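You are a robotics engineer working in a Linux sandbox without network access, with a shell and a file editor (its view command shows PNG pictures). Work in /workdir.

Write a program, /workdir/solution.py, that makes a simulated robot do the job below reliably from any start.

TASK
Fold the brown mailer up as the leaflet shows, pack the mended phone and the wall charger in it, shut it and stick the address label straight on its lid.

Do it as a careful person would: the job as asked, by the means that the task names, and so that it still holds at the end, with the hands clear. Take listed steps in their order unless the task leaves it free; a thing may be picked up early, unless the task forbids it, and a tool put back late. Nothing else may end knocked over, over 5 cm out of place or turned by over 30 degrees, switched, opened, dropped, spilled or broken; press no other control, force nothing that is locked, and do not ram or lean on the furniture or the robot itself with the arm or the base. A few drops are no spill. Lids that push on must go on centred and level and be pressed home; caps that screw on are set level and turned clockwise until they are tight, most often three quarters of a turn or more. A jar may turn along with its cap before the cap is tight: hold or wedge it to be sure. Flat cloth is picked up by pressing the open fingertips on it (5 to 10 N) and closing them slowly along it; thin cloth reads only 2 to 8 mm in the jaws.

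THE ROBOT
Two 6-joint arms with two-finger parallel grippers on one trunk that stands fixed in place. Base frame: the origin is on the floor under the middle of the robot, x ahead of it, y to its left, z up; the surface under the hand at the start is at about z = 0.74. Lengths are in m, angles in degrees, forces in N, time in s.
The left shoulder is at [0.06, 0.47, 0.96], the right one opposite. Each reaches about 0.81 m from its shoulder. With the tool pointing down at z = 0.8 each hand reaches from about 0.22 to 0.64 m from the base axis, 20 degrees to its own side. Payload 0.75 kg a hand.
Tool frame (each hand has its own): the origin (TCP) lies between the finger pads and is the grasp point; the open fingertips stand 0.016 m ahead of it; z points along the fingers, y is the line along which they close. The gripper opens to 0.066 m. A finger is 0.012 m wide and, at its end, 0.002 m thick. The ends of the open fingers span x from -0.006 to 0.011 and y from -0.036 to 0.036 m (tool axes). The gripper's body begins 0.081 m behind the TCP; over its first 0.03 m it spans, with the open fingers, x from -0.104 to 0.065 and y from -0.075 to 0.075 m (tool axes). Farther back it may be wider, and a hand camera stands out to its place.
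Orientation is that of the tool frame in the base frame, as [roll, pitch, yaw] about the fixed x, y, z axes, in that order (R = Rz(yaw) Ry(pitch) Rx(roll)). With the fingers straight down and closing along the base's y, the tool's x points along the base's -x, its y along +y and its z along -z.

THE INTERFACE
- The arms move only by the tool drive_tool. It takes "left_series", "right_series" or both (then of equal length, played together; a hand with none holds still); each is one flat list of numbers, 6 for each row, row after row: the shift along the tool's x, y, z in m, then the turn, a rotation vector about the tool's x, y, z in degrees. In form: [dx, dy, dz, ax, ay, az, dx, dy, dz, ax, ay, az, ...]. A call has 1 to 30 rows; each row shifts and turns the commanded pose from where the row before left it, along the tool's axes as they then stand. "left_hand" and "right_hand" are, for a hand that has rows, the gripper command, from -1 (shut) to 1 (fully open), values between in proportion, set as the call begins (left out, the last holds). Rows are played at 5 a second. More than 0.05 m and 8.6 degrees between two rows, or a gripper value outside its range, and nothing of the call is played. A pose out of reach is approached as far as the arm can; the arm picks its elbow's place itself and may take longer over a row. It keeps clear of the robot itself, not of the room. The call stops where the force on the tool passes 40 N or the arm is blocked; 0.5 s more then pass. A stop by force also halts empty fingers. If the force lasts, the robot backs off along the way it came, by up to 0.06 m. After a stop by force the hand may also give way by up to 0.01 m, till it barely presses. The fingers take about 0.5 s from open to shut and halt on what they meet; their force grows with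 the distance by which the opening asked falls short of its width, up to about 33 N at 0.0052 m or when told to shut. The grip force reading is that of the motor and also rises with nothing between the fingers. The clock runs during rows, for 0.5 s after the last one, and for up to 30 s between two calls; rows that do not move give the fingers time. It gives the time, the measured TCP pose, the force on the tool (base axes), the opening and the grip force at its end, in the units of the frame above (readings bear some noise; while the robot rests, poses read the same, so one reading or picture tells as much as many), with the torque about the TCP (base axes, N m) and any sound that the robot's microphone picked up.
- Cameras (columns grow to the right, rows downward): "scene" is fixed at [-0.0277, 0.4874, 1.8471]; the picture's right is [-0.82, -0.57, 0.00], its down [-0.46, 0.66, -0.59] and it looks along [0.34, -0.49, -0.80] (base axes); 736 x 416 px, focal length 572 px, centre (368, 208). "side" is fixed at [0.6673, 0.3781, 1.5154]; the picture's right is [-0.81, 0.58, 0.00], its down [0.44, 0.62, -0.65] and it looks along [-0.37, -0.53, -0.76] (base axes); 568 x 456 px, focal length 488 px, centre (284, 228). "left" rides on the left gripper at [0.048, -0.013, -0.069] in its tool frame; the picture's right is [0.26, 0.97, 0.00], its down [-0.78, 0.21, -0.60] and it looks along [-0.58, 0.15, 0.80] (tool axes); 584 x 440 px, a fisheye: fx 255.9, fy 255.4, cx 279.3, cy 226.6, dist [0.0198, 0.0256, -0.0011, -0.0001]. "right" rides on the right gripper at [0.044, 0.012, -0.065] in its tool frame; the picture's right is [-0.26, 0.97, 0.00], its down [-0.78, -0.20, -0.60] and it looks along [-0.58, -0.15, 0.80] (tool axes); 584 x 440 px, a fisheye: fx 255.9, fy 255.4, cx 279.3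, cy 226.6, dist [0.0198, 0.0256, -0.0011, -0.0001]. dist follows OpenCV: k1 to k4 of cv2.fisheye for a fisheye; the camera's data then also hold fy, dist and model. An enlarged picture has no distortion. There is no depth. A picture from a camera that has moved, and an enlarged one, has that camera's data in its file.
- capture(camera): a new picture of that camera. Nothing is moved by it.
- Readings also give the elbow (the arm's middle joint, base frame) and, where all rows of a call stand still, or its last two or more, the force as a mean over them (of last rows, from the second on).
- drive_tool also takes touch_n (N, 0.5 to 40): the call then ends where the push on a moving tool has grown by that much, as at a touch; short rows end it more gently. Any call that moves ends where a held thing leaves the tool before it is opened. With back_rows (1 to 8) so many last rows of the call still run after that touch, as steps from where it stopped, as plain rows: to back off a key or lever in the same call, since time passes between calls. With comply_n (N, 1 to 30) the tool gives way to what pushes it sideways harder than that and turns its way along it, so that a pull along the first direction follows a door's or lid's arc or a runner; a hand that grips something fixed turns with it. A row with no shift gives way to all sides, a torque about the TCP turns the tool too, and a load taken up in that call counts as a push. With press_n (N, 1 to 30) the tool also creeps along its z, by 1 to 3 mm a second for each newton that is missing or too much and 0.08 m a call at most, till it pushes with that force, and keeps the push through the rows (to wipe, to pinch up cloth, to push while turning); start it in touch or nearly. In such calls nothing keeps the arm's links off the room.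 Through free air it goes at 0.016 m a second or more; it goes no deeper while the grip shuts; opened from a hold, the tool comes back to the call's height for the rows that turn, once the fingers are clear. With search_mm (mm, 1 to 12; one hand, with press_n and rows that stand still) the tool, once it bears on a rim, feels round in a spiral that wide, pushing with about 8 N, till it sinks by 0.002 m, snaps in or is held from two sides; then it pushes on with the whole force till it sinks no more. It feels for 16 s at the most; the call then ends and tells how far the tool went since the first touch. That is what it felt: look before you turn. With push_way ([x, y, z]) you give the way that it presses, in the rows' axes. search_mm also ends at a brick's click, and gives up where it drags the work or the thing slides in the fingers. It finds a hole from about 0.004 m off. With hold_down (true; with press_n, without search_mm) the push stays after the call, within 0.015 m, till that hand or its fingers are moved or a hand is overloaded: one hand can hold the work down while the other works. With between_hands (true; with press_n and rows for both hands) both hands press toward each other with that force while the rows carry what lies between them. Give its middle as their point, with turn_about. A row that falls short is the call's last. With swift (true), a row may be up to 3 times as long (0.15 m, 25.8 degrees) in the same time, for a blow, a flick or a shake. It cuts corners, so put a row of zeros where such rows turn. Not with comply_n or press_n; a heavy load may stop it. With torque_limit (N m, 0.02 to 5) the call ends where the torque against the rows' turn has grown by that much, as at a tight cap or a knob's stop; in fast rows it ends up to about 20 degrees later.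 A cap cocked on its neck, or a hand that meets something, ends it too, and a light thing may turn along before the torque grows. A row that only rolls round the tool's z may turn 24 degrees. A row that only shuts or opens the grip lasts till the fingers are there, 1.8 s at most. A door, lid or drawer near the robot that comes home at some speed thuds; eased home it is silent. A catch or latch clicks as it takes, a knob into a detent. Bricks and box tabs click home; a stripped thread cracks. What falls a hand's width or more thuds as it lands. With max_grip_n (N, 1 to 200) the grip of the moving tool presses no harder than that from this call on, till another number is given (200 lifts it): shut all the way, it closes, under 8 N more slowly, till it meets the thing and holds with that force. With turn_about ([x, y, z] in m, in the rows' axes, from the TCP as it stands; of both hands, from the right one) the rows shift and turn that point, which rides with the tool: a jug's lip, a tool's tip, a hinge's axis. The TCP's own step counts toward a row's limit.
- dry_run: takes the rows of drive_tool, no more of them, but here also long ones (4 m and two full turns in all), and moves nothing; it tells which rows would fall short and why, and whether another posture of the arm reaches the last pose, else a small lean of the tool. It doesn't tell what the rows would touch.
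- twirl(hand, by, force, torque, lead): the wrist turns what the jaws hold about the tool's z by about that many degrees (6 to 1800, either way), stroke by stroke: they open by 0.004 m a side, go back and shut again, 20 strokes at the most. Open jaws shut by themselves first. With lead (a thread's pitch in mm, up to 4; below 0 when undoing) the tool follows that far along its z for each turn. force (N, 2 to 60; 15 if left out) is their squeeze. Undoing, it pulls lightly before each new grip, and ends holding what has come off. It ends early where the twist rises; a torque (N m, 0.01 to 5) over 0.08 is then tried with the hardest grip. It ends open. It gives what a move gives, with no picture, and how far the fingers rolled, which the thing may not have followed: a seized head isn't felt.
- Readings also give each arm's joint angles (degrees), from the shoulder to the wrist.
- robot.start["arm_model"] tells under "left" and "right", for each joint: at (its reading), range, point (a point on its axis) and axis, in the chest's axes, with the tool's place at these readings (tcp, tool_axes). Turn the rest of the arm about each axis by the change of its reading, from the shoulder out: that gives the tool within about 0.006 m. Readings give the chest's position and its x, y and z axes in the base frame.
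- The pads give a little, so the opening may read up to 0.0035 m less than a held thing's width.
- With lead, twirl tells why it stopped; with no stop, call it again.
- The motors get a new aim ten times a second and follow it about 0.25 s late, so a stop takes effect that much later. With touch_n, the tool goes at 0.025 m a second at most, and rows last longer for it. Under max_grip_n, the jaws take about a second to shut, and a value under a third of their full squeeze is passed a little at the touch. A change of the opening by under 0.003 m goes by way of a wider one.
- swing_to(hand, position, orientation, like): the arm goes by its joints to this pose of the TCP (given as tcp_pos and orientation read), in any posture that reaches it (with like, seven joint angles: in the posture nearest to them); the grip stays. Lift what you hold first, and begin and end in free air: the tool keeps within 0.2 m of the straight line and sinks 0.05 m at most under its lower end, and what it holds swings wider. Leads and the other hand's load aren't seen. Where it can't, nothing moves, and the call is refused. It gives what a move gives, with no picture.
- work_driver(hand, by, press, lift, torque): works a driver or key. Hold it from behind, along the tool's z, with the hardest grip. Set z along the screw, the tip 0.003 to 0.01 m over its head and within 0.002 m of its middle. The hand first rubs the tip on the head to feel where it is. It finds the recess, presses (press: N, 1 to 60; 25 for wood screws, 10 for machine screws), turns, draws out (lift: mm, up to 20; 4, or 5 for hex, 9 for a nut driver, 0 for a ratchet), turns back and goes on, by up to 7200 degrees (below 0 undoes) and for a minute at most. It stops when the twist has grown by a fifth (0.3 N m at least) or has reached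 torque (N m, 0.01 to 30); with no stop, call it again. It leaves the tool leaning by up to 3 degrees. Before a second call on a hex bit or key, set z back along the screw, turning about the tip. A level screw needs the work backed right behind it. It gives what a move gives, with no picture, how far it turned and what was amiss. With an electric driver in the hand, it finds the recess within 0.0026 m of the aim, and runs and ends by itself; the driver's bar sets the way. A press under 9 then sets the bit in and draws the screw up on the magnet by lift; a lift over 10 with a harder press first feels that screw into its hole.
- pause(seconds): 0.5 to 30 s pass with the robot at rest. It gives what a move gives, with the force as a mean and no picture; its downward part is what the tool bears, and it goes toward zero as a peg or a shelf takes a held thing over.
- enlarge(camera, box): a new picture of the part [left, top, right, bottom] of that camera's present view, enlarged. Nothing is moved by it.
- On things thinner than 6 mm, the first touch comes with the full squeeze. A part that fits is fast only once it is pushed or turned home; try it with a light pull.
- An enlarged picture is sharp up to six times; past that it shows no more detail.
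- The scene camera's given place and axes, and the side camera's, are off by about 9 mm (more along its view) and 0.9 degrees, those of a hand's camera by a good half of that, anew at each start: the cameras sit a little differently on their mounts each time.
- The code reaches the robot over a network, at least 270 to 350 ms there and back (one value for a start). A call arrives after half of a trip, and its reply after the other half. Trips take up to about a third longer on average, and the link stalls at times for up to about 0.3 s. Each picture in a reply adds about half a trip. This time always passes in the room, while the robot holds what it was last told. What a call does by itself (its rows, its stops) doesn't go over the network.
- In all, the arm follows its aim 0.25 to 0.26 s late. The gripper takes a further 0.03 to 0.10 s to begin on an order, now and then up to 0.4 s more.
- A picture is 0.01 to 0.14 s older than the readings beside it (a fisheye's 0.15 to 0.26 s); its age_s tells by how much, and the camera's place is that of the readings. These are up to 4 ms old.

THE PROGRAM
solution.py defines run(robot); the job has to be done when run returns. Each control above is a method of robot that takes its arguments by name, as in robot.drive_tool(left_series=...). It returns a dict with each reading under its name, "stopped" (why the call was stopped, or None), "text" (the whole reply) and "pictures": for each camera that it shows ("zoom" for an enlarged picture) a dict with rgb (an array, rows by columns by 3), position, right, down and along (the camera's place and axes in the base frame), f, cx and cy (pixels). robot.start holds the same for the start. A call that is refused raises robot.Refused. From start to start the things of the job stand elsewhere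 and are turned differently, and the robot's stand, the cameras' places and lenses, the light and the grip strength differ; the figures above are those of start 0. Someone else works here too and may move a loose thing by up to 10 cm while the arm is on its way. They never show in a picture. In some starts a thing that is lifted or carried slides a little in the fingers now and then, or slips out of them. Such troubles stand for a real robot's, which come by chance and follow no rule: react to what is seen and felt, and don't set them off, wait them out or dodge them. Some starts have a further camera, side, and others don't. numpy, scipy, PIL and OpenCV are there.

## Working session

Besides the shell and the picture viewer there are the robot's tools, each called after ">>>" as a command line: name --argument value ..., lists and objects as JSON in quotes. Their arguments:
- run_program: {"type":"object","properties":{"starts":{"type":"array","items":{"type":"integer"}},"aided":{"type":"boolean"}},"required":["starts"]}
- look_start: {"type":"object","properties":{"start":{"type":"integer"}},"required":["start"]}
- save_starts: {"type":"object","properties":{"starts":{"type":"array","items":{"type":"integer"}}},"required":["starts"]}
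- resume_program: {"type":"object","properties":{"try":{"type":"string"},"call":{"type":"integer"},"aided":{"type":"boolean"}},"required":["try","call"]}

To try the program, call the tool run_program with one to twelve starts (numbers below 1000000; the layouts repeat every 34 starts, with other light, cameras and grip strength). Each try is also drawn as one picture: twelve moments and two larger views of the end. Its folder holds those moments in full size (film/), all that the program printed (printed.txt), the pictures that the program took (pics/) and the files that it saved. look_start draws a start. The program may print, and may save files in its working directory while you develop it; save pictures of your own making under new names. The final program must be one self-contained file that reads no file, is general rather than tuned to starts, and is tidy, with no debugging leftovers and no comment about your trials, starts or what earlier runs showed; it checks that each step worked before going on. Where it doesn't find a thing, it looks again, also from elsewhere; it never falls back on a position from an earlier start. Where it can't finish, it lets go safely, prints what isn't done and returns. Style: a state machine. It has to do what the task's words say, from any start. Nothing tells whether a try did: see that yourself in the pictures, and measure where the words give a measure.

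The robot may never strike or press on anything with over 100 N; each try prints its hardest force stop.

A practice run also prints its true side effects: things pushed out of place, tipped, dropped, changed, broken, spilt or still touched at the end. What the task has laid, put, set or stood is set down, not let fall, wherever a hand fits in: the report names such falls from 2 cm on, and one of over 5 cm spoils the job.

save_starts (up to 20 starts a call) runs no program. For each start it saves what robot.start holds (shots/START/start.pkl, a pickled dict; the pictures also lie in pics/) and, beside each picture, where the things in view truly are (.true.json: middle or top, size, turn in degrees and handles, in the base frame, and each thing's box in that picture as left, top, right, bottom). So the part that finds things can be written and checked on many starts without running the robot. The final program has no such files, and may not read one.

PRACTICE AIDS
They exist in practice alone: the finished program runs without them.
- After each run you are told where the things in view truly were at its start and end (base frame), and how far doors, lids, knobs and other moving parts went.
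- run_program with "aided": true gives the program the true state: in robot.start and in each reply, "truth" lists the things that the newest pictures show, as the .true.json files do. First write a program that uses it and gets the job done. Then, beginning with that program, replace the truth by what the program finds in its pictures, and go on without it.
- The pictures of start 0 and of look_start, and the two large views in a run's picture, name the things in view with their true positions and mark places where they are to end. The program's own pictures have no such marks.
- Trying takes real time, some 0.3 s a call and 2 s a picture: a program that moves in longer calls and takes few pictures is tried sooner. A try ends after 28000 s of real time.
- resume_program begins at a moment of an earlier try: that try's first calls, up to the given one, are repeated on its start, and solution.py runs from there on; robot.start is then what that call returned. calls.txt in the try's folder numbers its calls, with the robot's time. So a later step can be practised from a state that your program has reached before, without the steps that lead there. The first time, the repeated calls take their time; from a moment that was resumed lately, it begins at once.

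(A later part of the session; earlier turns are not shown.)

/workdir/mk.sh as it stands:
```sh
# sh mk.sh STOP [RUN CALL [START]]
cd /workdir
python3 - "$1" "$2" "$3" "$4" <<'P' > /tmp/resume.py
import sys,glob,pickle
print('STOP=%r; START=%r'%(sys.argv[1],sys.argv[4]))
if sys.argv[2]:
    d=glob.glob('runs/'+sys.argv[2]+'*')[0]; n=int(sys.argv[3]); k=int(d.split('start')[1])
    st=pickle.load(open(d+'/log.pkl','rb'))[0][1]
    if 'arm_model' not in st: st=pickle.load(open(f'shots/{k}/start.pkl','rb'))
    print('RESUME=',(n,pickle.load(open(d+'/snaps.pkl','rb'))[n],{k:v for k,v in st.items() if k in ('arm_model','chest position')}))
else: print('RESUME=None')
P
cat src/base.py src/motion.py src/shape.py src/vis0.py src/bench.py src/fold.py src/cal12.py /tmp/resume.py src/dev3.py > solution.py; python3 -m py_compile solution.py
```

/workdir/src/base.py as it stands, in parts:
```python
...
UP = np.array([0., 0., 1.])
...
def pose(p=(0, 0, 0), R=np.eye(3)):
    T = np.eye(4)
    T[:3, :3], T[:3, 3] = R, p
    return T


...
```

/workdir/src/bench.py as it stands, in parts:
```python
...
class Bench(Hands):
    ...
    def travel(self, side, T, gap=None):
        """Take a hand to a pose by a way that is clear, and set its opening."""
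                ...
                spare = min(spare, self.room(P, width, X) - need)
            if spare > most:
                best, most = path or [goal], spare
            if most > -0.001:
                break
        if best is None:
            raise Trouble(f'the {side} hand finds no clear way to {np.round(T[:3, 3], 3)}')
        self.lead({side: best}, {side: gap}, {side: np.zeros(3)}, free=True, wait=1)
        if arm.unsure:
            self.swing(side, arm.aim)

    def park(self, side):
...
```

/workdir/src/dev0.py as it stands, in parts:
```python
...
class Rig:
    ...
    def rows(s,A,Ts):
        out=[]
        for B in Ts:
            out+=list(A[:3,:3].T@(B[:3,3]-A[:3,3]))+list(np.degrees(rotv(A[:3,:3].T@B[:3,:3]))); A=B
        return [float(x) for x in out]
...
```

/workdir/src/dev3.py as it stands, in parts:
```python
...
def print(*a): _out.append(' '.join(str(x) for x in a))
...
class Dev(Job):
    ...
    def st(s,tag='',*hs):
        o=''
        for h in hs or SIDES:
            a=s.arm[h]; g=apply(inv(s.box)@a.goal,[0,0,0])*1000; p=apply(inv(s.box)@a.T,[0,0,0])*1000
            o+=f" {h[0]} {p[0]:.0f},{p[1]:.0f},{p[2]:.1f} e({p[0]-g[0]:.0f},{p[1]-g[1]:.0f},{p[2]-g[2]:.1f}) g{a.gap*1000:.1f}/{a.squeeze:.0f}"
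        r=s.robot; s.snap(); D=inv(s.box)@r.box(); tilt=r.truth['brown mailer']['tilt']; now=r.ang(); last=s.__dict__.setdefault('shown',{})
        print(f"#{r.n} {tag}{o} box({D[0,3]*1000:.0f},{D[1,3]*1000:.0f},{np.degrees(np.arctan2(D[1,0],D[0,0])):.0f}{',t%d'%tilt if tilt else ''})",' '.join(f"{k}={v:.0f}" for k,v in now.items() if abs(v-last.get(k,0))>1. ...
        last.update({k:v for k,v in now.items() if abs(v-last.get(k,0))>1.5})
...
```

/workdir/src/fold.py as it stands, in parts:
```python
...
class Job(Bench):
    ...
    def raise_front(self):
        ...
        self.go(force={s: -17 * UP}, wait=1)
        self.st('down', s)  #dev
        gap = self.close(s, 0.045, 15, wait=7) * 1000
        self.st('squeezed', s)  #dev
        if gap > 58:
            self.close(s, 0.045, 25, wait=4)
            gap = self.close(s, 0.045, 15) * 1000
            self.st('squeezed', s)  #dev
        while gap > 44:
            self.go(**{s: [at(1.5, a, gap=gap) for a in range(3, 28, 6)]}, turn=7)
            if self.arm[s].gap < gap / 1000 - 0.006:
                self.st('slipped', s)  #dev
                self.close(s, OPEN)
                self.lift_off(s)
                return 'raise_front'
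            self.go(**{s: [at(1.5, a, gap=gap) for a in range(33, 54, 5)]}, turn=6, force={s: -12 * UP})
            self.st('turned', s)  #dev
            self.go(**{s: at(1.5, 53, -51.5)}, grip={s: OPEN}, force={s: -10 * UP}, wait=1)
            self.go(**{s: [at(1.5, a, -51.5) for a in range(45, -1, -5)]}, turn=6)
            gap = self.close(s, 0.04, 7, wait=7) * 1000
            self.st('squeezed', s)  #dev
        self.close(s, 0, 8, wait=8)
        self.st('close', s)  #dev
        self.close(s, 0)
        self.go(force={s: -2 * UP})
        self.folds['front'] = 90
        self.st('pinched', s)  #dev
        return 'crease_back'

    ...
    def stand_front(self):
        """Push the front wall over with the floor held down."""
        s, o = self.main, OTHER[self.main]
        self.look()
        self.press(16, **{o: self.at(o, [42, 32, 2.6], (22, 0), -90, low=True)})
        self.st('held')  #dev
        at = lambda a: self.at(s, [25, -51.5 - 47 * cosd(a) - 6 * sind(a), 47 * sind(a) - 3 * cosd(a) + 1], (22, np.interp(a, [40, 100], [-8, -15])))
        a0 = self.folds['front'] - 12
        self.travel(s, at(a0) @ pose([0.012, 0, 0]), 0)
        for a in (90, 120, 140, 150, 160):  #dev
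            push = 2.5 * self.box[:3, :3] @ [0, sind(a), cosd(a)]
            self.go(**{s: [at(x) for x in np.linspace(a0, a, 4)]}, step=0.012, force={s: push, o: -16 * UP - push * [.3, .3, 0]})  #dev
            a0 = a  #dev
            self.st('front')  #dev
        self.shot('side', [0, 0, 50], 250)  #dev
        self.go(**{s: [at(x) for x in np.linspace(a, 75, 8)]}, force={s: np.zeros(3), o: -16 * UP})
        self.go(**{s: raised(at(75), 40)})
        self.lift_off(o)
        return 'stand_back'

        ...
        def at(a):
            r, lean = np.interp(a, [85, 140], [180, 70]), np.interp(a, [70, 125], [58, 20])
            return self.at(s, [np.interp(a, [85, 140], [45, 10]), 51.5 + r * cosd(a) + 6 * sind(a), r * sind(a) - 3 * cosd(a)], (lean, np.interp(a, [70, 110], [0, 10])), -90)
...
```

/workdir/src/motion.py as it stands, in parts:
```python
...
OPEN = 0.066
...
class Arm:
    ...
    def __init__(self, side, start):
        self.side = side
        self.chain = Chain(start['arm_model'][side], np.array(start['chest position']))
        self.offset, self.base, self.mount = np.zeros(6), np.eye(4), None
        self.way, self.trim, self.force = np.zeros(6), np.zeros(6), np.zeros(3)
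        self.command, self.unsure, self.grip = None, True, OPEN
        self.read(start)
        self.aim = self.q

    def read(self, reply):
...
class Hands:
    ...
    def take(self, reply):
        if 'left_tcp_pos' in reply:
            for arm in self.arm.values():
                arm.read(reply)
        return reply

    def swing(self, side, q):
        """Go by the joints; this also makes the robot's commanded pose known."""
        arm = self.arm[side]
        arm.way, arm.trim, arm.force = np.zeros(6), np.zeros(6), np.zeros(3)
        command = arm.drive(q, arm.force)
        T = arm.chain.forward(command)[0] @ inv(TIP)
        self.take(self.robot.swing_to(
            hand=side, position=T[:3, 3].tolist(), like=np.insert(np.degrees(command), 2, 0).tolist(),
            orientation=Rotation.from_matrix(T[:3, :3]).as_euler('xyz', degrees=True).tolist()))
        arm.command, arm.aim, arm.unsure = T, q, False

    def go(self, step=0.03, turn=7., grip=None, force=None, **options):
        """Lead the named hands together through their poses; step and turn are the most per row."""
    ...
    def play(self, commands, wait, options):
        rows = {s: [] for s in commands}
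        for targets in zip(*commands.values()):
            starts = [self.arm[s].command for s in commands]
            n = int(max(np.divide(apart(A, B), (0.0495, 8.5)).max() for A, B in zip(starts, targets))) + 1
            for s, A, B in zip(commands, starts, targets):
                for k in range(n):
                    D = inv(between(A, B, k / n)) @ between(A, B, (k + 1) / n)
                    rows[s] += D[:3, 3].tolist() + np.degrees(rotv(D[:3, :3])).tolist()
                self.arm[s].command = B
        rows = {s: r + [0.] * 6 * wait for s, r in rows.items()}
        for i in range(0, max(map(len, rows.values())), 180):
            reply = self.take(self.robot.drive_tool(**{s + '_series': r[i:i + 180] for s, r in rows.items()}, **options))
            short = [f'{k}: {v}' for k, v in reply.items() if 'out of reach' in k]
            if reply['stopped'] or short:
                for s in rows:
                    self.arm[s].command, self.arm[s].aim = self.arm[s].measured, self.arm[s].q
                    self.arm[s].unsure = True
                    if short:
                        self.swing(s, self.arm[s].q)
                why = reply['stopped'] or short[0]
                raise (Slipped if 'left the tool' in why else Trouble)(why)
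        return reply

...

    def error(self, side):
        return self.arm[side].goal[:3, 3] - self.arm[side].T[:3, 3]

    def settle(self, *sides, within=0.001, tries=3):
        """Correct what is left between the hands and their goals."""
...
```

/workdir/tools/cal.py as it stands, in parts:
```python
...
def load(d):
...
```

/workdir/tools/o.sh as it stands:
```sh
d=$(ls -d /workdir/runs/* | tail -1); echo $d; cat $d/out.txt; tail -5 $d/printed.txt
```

>>> resume_program --try "runs/033_start12" --call 16 --aided true

```text
start 12: the program ran to its end; ended at 160 s after 82 calls; force stops 0; side effects: none; picture: runs/040_start12/film.png
truly, at the start (base frame, m): brown mailer middle [0.332, -0.066, 0.741], turned -85.0 degrees; mended phone middle [0.288, -0.341, 0.748], turned -37.0 degrees; brown mailer inside top [0.336, -0.066, 0.743], turned -85.0 degrees; wall charger middle [0.555, -0.262, 0.749], turned -54.0 degrees; address label middle [0.515, 0.187, 0.815], turned -56.0 degrees; brown mailer left outer wall middle [0.321, 0.051, 0.741], turned to -0.0 degrees (shut 90.0, open 0.0); brown mailer left wall top middle [0.318, 0.084, 0.741], turned to -0.0 degrees (shut 90.0, open 0.0); brown mailer left back ear middle [0.401, 0.048, 0.741], turned to 0.0 degrees (shut 90.0, open 0.0); brown mailer left inner wall middle [0.315, 0.116, 0.741], turned to -0.0 degrees (shut 90.0, open 0.0); brown mailer left front ear middle [0.243, 0.034, 0.741], turned to -0.0 degrees (shut 90.0, open 0.0); brown mailer left lid wing middle [0.483, 0.046, 0.741], turned to 0.0 degrees (shut 90.0, open 0.0); brown mailer back wall middle [0.412, -0.059, 0.741], turned to -0.0 degrees (shut 90.0, open 0.0); brown mailer front wall middle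 [0.251, -0.073, 0.741], turned to 0.0 degrees (shut 90.0, open 0.0); brown mailer right inner wall middle [0.348, -0.248, 0.741], turned to -0.0 degrees (shut 90.0, open 0.0); brown mailer right wall top middle [0.345, -0.217, 0.741], turned to -0.0 degrees (shut 90.0, open 0.0); brown mailer right outer wall middle [0.342, -0.184, 0.741], turned to -0.0 degrees (shut 90.0, open 0.0)
truly, at the end (base frame, m): brown mailer middle [0.343, -0.04, 0.742], turned -98.0 degrees; mended phone middle [0.288, -0.341, 0.748], turned -37.0 degrees; brown mailer inside top [0.347, -0.041, 0.743], turned -98.0 degrees; wall charger middle [0.555, -0.262, 0.749], turned -54.0 degrees; address label middle [0.515, 0.187, 0.815], turned -56.0 degrees; brown mailer left inner wall middle [0.37, 0.14, 0.742], turned to 0.8 degrees (shut 90.0, open 0.0); brown mailer left wall top middle [0.365, 0.109, 0.742], turned to -0.5 degrees (shut 90.0, open 0.0); brown mailer left outer wall middle [0.36, 0.076, 0.742], turned to -0.2 degrees (shut 90.0, open 0.0); brown mailer left back ear middle [0.416, 0.057, 0.769], turned to -5.4 degrees (shut 90.0, open 0.0); brown mailer left front ear middle [0.284, 0.077, 0.756], turned to 0.0 degrees (shut 90.0, open 0.0); brown mailer left lid wing middle [0.421, 0.048, 0.85], turned to 0.5 degrees (shut 90.0, open 0.0); brown mailer right lid wing middle [0.393, -0.147, 0.85], turned to 0.6 degrees (shut 90.0, open 0.0); brown mailer tuck flap middle [0.415, -0.051, 0.925], turned to 1.1 degrees (shut 90.0, open 0.0); brown mailer back wall middle [0.398, -0.048, 0.771], turned to 82.5 degrees (shut 90.0, open 0.0); brown mailer lid middle [0.407, -0.05, 0.85], turned to 1.4 degrees (shut 90.0, open 0.0); brown mailer front wall middle [0.267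, -0.029, 0.756], turned to 30.2 degrees (shut 90.0, open 0.0)
truly, parts that move: brown mailer left outer wall turns from 90 (shut) to 0 (open) degrees: -0 at the start, -0.8 to 2.7 on the way, -0.2 at the end; brown mailer left wall top turns from 90 (shut) to 0 (open) degrees: -0 at the start, -1 to 0.4 on the way, -0.5 at the end; brown mailer left back ear turns from 90 (shut) to 0 (open) degrees: 0 at the start, -17.5 to 0.3 on the way, -5.4 at the end; brown mailer left inner wall turns from 90 (shut) to 0 (open) degrees: -0 at the start, -0 to 1.2 on the way, 0.8 at the end; brown mailer left front ear turns from 90 (shut) to 0 (open) degrees: -0 at the start, -0 to 0.1 on the way, 0 at the end; brown mailer left lid wing turns from 90 (shut) to 0 (open) degrees: 0 at the start, 0 to 0.6 on the way, 0.5 at the end; brown mailer back wall turns from 90 (shut) to 0 (open) degrees: -0 at the start, -0 to 144.6 on the way, 82.5 at the end; brown mailer front wall turns from 90 (shut) to 0 (open) degrees: 0 at the start, 0 to 83.2 on the way, 30.2 at the end
```

```bash
cd /workdir; sh tools/o.sh; python3 tools/mont.py - : 3 560 0.7 2>&1 | tail -1
```

```text
/workdir/runs/040_start12
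== #16 raise_front
#23 down r 29,-84,-0.0 e(1,0,0.5) g65.6/0 box(0,-0,0) 
#24 squeezed r 29,-84,-0.3 e(1,1,0.3) g57.2/16 box(0,-3,0) 
#26 turned r 29,-69,24.1 e(1,0,-0.3) g56.3/16 box(-2,-0,2) front=51
#29 squeezed r 29,-83,1.8 e(1,1,0.3) g52.1/7 box(-2,-5,3) front=22
#31 turned r 29,-72,22.4 e(1,-4,0.1) g51.1/4 box(-2,-5,2) front=70
  STOP stopped in row 2 (right hand): the held thing left the tool; the commanded pose is now the measured one
#34 squeezed r 29,-83,1.6 e(1,2,0.1) g42.7/1 box(1,-11,-0) front=42
#35 close r 29,-80,3.1 e(1,5,1.6) g28.2/5 box(1,-13,-1) front=57
#37 pinched r 29,-79,4.1 e(1,6,2.6) g3.4/8 box(1,-26,-1) front=83
== #37 crease_back
#45 held l -41,95,1.8 e(4,-0,-0.8) g0.0/26 r 29,-53,9.9 e(-2,6,5.8) g3.2/8 box(-0,-1,0,t3) back=3 front=79
#46 tipped l -42,95,1.9 e(3,0,-0.7) g0.0/26 r 27,40,106.9 e(-2,-1,3.4) g3.2/8 box(-1,45,-0,t83) back=83 front=12
#50 lowered l -108,59,111.0 e(2,-1,1.0) g0.0/26 r 26,-45,4.6 e(-3,6,3.6) g3.1/8 box(-3,7,0) back=34 front=82
== #52 stand_front
#57 held l -39,30,1.4 e(3,-2,-0.4) g0.0/26 r 33,-94,81.2 e(-4,6,6.2) g49.7/0 box(0,-0,-0) front=40
#59 front l -40,30,1.4 e(2,-2,-0.4) g0.0/26 r 28,-41,52.0 e(3,17,4.0) g0.2/24 box(-0,0,0) front=30
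#60 front l -40,30,1.4 e(2,-2,-0.4) g0.0/25 r 29,-18,45.6 e(4,15,2.4) g0.2/25 box(-0,0,0) 
#61 front l -40,30,1.4 e(2,-2,-0.5) g0.0/25 r 29,-8,35.6 e(4,12,2.1) g0.2/25 box(-0,0,0) 
#62 front l -40,30,1.4 e(2,-2,-0.5) g0.0/25 r 28,-4,29.0 e(3,9,1.9) g0.2/25 box(-0,0,0) 
#63 front l -40,30,1.4 e(2,-2,-0.5) g0.0/26 r 28,-1,20.0 e(3,8,0.1) g0.2/24 box(-0,0,0) 
== #68 stand_back
#70 start l -38,31,29.5 e(2,1,3.1) g0.0/26 r 22,-66,89.7 e(-3,4,4.1) g0.2/25 box(0,0,0) 
#78 back r 43,64,174.9 e(3,7,4.9) g0.2/25 box(0,0,0,t3) outerL=3 back=84 lid=8 tuck=2
#81 back r 22,9,101.7 e(-0,8,4.9) g0.2/25 box(0,0,-0) outerL=-0 back=113
#84 back r 9,11,53.2 e(-1,9,5.9) g0.2/25 box(0,0,-0) back=132 lid=3
#87 back r 8,5,45.9 e(-2,11,8.3) g0.2/25 box(0,0,-0) bearL=-6 back=139 bearR=-6
#90 back r 8,3,40.8 e(-2,15,14.0) g0.2/24 box(0,0,-0) bearL=-16 back=144 bearR=-16 lid=6
#97 done l -159,-2,28.8 e(1,-0,0.1) g60.3/0 r 110,125,217.3 e(3,3,3.0) g0.2/25 box(0,0,0) bearL=-5 back=82 bearR=-5 lid=1
== #98 fold_ears {'bearL': -5, 'back': 82, 'front': 30, 'bearR': -5, 'lid': 1, 'tuck': 1}
3
```

```bash
cd /workdir; cat > tools/calls.py <<'E'
import sys,pickle,glob
d=sorted(glob.glob('/workdir/runs/'+(sys.argv[1] if sys.argv[1]!='-' else '')+'*'))[-1]; log=pickle.load(open(d+'/log.pkl','rb')); n0=int(open(d+'/out.txt').read().split('#')[1].split()[0])
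for i in range(int(sys.argv[2]),int(sys.argv[3])+1):
    tag,r,n,k=log[i-n0]
    print(i,n,{a:(len(b)//6 if 'series' in a else (round(b,2) if isinstance(b,float) else b)) for a,b in k.items() if a not in('position','like','orientation')},r.get('t'),*[f"{s[0]} {r[s+'_finger_gap']} {r[s+'_finger_force']} {r[s+'_force']}" for s in ('left','right') if s+'_force' in r and (len(sys.argv)<5 or sys.argv[4]==s[0])],(r.get('stopped') or '')[:60])
E
python3 tools/calls.py - 30 59 r
```

```text
30 drive_tool {'right_series': 5} 56.5 r 0.0514 5.6 [-9.2, -5.7, 18.4] 
31 drive_tool {'right_series': 5} 58.4 r 0.0511 4.2 [-11.2, -4.2, 25.9] 
32 drive_tool {'right_series': 2, 'right_hand': 1.0, 'max_grip_n': 200} 59.6 r 0.0643 0.1 [2.4, 8.2, 10.1] 
33 drive_tool {'right_series': 11} 62.6 r 0.066 0.0 [6.4, 5.9, 2.6] 
34 drive_tool {'right_series': 7, 'right_hand': 0.21, 'max_grip_n': 7} 65.8 r 0.0427 1.4 [1.7, 3.8, -1.0] stopped in row 2 (right hand): the held thing left the tool;
35 drive_tool {'right_series': 8, 'right_hand': -1.0, 'max_grip_n': 8} 69.2 r 0.0282 4.8 [0.3, -0.9, 1.0] 
36 drive_tool {'right_series': 2, 'right_hand': -1.0, 'max_grip_n': 200} 70.4 r 0.0037 8.1 [3.1, 2.2, 2.2] 
37 drive_tool {'right_series': 1} 71.4 r 0.0034 7.9 [0.0, -1.6, -1.9] 
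38 capture {'camera': 'scene'} None 
39 capture {'camera': 'side'} None 
40 drive_tool {'right_series': 1} 73.4 r 0.0035 7.9 [2.4, 5.6, -3.4] 
41 capture {'camera': 'scene'} None 
42 capture {'camera': 'side'} None 
43 drive_tool {'left_series': 12, 'left_hand': -1.0, 'max_grip_n': 200} 77.6 r 0.0035 7.4 [3.7, 7.7, -3.1] 
44 drive_tool {'left_series': 5} 79.4 r 0.0035 7.5 [3.8, 8.0, -2.8] 
45 drive_tool {'left_series': 2} 80.6 r 0.0032 7.5 [3.1, 6.0, -3.1] 
46 drive_tool {'right_series': 11} 83.6 r 0.0032 7.6 [-9.2, -9.2, 0.5] 
47 drive_tool {'right_series': 6} 85.7 r 0.0026 5.1 [-2.2, -1.9, 7.3] 
48 drive_tool {'left_series': 1} 86.7 r 0.0026 5.4 [-0.8, -0.1, 4.7] 
49 drive_tool {'left_series': 7, 'right_series': 7} 88.9 r 0.0031 7.8 [0.3, 1.3, 3.0] 
50 drive_tool {'right_series': 4} 90.5 r 0.0031 7.7 [0.1, -0.5, 3.6] 
51 drive_tool {'right_series': 2, 'right_hand': -0.09, 'max_grip_n': 200} 92.0 r 0.0304 0.5 [0.8, 0.6, 2.5] 
52 drive_tool {'right_series': 3, 'right_hand': 0.52, 'max_grip_n': 200} 93.4 r 0.0497 0.1 [1.6, 2.3, -3.2] 
53 capture {'camera': 'scene'} None 
54 capture {'camera': 'side'} None 
55 drive_tool {'left_series': 5, 'left_hand': -1.0, 'max_grip_n': 200} 96.1 r 0.0497 0.0 [1.4, 2.4, -4.5] 
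56 drive_tool {'left_series': 5} 98.0 r 0.0497 0.0 [2.2, 2.0, -3.5] 
57 drive_tool {'left_series': 2} 99.2 r 0.0497 0.0 [2.0, 2.2, -3.4] 
58 drive_tool {'right_series': 14, 'right_hand': -1.0, 'max_grip_n': 200} 102.8 r 0.0002 24.0 [3.0, 4.9, -2.4] 
59 drive_tool {'right_series': 8, 'left_series': 8} 105.3 r 0.0002 24.1 [-0.6, -2.6, -1.5] 
```

```bash
cd /workdir
python3 - <<'E'
s=open('src/motion.py').read()
a=s.index("            reply = self.take(self.robot.drive_tool(**{s + '_series': r[i"); b=s.index('    def error(self, side):')
s=s[:a]+'''            self.drive({s: r[i:i + 180] for s, r in rows.items()}, options)

    def drive(self, rows, options):
        reply = self.take(self.robot.drive_tool(**{s + '_series': r for s, r in rows.items()}, **options))
        why = reply['stopped'] or next((f'{k}: {v}' for k, v in reply.items() if 'out of reach' in k), None)
        if why:
            for side in rows:
                self.swing(side, self.arm[side].q)
            raise (Slipped if 'left the tool' in why else Trouble)(why)

    def close(self, side, gap, most=200, wait=2):
        """Set a hand's opening while it stands still."""
        self.arm[side].grip = gap
        try:
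            self.drive({side: [0.] * 6 * wait}, {side + '_hand': 2 * gap / OPEN - 1, 'max_grip_n': most})
        except Slipped:
            pass
        return self.arm[side].gap

'''+s[b:]
s=s.replace("arm.command, arm.aim, arm.unsure = T, q, False","arm.command, arm.aim = T, q").replace("self.command, self.unsure, self.grip = None, True, OPEN","self.command, self.grip = None, OPEN")
open('src/motion.py','w').write(s)
s=open('src/bench.py').read()
s=s.replace('''        if arm.unsure:
            self.swing(side, arm.aim)
''','')
open('src/bench.py','w').write(s)
s=open('src/fold.py').read()
s=s.replace('''        self.close(s, 0, 8, wait=8)
        self.st('close', s)  #dev
        self.close(s, 0)
        self.go(force={s: -2 * UP})
''','''        self.go(force={s: -3 * UP})
        self.close(s, 0, wait=5)
''').replace("self.close(s, 0.04, 7, wait=7)","self.close(s, 0.042, 7, wait=7)").replace("while gap > 44","while gap > 46")
s=s.replace("self.travel(s, at(a0) @ pose([0.012, 0, 0]), 0)","self.travel(s, at(a0) @ pose([0.012, 0, 0]), 0)\n        self.settle(s, within=0.002)").replace("47 * cosd","45 * cosd").replace("47 * sind","45 * sind")
open('src/fold.py','w').write(s)
E
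sh mk.sh fold_ears 033 16
```

```text
(no output)
```

>>> resume_program --try "runs/033_start12" --call 16 --aided true

```text
start 12: the program ran to its end; ended at 163 s after 83 calls; force stops 0; side effects: none; picture: runs/041_start12/film.png
truly, at the start (base frame, m): brown mailer middle [0.332, -0.066, 0.741], turned -85.0 degrees; mended phone middle [0.288, -0.341, 0.748], turned -37.0 degrees; brown mailer inside top [0.336, -0.066, 0.743], turned -85.0 degrees; wall charger middle [0.555, -0.262, 0.749], turned -54.0 degrees; address label middle [0.515, 0.187, 0.815], turned -56.0 degrees; brown mailer left outer wall middle [0.321, 0.051, 0.741], turned to -0.0 degrees (shut 90.0, open 0.0); brown mailer left wall top middle [0.318, 0.084, 0.741], turned to -0.0 degrees (shut 90.0, open 0.0); brown mailer left back ear middle [0.401, 0.048, 0.741], turned to 0.0 degrees (shut 90.0, open 0.0); brown mailer left inner wall middle [0.315, 0.116, 0.741], turned to -0.0 degrees (shut 90.0, open 0.0); brown mailer left front ear middle [0.243, 0.034, 0.741], turned to -0.0 degrees (shut 90.0, open 0.0); brown mailer left lid wing middle [0.483, 0.046, 0.741], turned to 0.0 degrees (shut 90.0, open 0.0); brown mailer back wall middle [0.412, -0.059, 0.741], turned to -0.0 degrees (shut 90.0, open 0.0); brown mailer front wall middle [0.251, -0.073, 0.741], turned to 0.0 degrees (shut 90.0, open 0.0); brown mailer right inner wall middle [0.348, -0.248, 0.741], turned to -0.0 degrees (shut 90.0, open 0.0); brown mailer right wall top middle [0.345, -0.217, 0.741], turned to -0.0 degrees (shut 90.0, open 0.0); brown mailer right outer wall middle [0.342, -0.184, 0.741], turned to -0.0 degrees (shut 90.0, open 0.0)
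truly, at the end (base frame, m): brown mailer middle [0.333, -0.044, 0.742], turned -97.0 degrees; mended phone middle [0.288, -0.341, 0.748], turned -37.0 degrees; brown mailer inside top [0.337, -0.044, 0.743], turned -97.0 degrees; wall charger middle [0.555, -0.262, 0.749], turned -54.0 degrees; address label middle [0.515, 0.187, 0.815], turned -56.0 degrees; brown mailer left inner wall middle [0.356, 0.138, 0.742], turned to 0.8 degrees (shut 90.0, open 0.0); brown mailer left wall top middle [0.352, 0.106, 0.742], turned to -0.5 degrees (shut 90.0, open 0.0); brown mailer left outer wall middle [0.348, 0.074, 0.742], turned to -0.2 degrees (shut 90.0, open 0.0); brown mailer left back ear middle [0.404, 0.056, 0.769], turned to -9.5 degrees (shut 90.0, open 0.0); brown mailer left front ear middle [0.272, 0.072, 0.757], turned to 0.0 degrees (shut 90.0, open 0.0); brown mailer left lid wing middle [0.405, 0.047, 0.85], turned to 0.6 degrees (shut 90.0, open 0.0); brown mailer right lid wing middle [0.381, -0.149, 0.85], turned to 0.1 degrees (shut 90.0, open 0.0); brown mailer tuck flap middle [0.398, -0.052, 0.926], turned to 0.3 degrees (shut 90.0, open 0.0); brown mailer lid middle [0.393, -0.051, 0.85], turned to 1.4 degrees (shut 90.0, open 0.0); brown mailer back wall middle [0.387, -0.05, 0.771], turned to 84.6 degrees (shut 90.0, open 0.0); brown mailer front wall middle [0.258, -0.034, 0.758], turned to 33.2 degrees (shut 90.0, open 0.0)
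truly, parts that move: brown mailer left outer wall turns from 90 (shut) to 0 (open) degrees: -0 at the start, -0.9 to 2.8 on the way, -0.2 at the end; brown mailer left wall top turns from 90 (shut) to 0 (open) degrees: -0 at the start, -1.1 to 1.3 on the way, -0.5 at the end; brown mailer left back ear turns from 90 (shut) to 0 (open) degrees: 0 at the start, -24.3 to 0.3 on the way, -9.5 at the end; brown mailer left inner wall turns from 90 (shut) to 0 (open) degrees: -0 at the start, -0 to 1.4 on the way, 0.8 at the end; brown mailer left front ear turns from 90 (shut) to 0 (open) degrees: -0 at the start, -0 to 0.1 on the way, 0 at the end; brown mailer left lid wing turns from 90 (shut) to 0 (open) degrees: 0 at the start, 0 to 0.7 on the way, 0.6 at the end; brown mailer back wall turns from 90 (shut) to 0 (open) degrees: -0 at the start, -0 to 147.4 on the way, 84.6 at the end; brown mailer front wall turns from 90 (shut) to 0 (open) degrees: 0 at the start, 0 to 86.1 on the way, 33.2 at the end
```

```bash
cd /workdir; sh tools/o.sh; python3 tools/mont.py - : 3 560 0.7 2>&1 | tail -1
```

```text
/workdir/runs/041_start12
== #16 raise_front
#23 down r 29,-84,-0.0 e(1,0,0.5) g65.6/0 box(0,-0,0) 
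#24 squeezed r 29,-84,-0.3 e(1,1,0.3) g57.6/16 box(0,-3,0) 
#26 turned r 29,-69,24.1 e(1,1,-0.4) g56.3/16 box(-2,-0,2) front=51
#29 squeezed r 29,-84,1.8 e(1,0,0.3) g52.0/7 box(-1,-7,3) front=22
#31 turned r 27,-71,22.4 e(-1,-3,0.2) g51.0/6 box(-4,-5,3) front=70
#34 squeezed r 29,-83,1.5 e(1,2,0.0) g42.4/3 box(-0,-11,1) front=41
#36 pinched r 28,-83,6.7 e(-0,2,5.2) g3.1/16 box(-0,-29,-1) front=84
== #36 crease_back
#44 held l -44,95,1.7 e(1,-0,-0.9) g0.0/26 r 29,-52,9.2 e(0,1,2.5) g2.6/15 box(0,-0,0,t1) 
#45 tipped l -45,96,1.5 e(0,1,-1.1) g0.0/25 r 28,35,107.9 e(-0,-6,4.5) g2.6/15 box(-1,43,-0,t80) back=80 front=15
#49 lowered l -111,60,111.0 e(-1,-0,1.0) g0.0/26 r 29,-48,6.5 e(1,3,5.5) g2.4/15 box(0,3,0) back=33 front=86
== #51 stand_front
#56 held l -42,31,1.6 e(0,-1,-0.3) g0.0/25 r 34,-95,74.4 e(0,-1,-0.6) g49.5/0 box(0,0,0) back=31 front=44
#60 front l -42,32,1.5 e(0,-0,-0.3) g0.0/26 r 31,-49,45.2 e(6,9,-0.8) g0.1/26 box(-0,0,0) front=33
#61 front l -42,32,1.5 e(0,-0,-0.3) g0.0/26 r 31,-27,40.3 e(6,8,-1.2) g0.1/26 box(-0,0,0) 
#62 front l -42,32,1.5 e(0,-0,-0.3) g0.0/26 r 31,-16,29.6 e(6,5,-2.6) g0.1/26 box(-0,0,0) 
#63 front l -42,32,1.6 e(0,-0,-0.3) g0.0/26 r 30,-12,23.2 e(5,4,-2.9) g0.1/26 box(-0,0,0) 
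#64 front l -42,32,1.6 e(0,-0,-0.3) g0.0/26 r 30,-9,16.1 e(5,2,-3.1) g0.1/26 box(-0,0,0) 
== #69 stand_back
#71 start l -41,32,28.9 e(1,1,2.3) g0.0/25 r 23,-72,84.8 e(-1,-2,1.1) g0.1/26 box(0,0,0) 
#79 back r 44,61,173.9 e(3,3,3.9) g0.1/26 box(0,0,-0,t5) outerL=3 bearL=-2 back=84 lid=8
#82 back r 22,5,100.1 e(-0,3,3.3) g0.1/26 box(0,0,-0) outerL=-0 back=115
#85 back r 9,3,53.0 e(-1,1,5.7) g0.1/25 box(0,0,-0) back=136 lid=5
#88 back r 8,0,46.7 e(-2,6,9.1) g0.1/26 box(0,0,-0) bearL=-9 back=141 bearR=-9 lid=6
#91 back r 8,-5,39.0 e(-2,7,12.3) g0.1/26 box(0,0,-0) bearL=-22 back=147 bearR=-22 lid=14
#98 done l -161,-1,29.2 e(-0,0,0.3) g60.1/0 r 110,118,214.0 e(1,-0,-0.3) g0.1/26 box(0,0,-0) bearL=-10 back=85 bearR=-10 lid=1
== #99 fold_ears {'bearL': -10, 'back': 85, 'front': 33, 'bearR': -10, 'lid': 1}
3
```

```bash
cd /workdir; wc -l src/*.py; cat mk.sh
```

```text
  100 src/base.py
  100 src/bench.py
    2 src/cal12.py
   81 src/dev0.py
   81 src/dev1.py
   70 src/dev2.py
   77 src/dev3.py
  130 src/fold.py
   22 src/kin0.py
  233 src/motion.py
   43 src/prim0.py
   42 src/shape.py
  148 src/vis0.py
 1129 total
# sh mk.sh STOP [RUN CALL [START]]
cd /workdir
python3 - "$1" "$2" "$3" "$4" <<'P' > /tmp/resume.py
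import sys,glob,pickle
print('STOP=%r; START=%r'%(sys.argv[1],sys.argv[4]))
if sys.argv[2]:
    d=glob.glob('runs/'+sys.argv[2]+'*')[0]; n=int(sys.argv[3]); k=int(d.split('start')[1])
    st=pickle.load(open(d+'/log.pkl','rb'))[0][1]
    if 'arm_model' not in st: st=pickle.load(open(f'shots/{k}/start.pkl','rb'))
    print('RESUME=',(n,pickle.load(open(d+'/snaps.pkl','rb'))[n],{k:v for k,v in st.items() if k in ('arm_model','chest position')}))
else: print('RESUME=None')
P
cat src/base.py src/motion.py src/shape.py src/vis0.py src/bench.py src/fold.py src/cal12.py /tmp/resume.py src/dev3.py > solution.py; python3 -m py_compile solution.py
```

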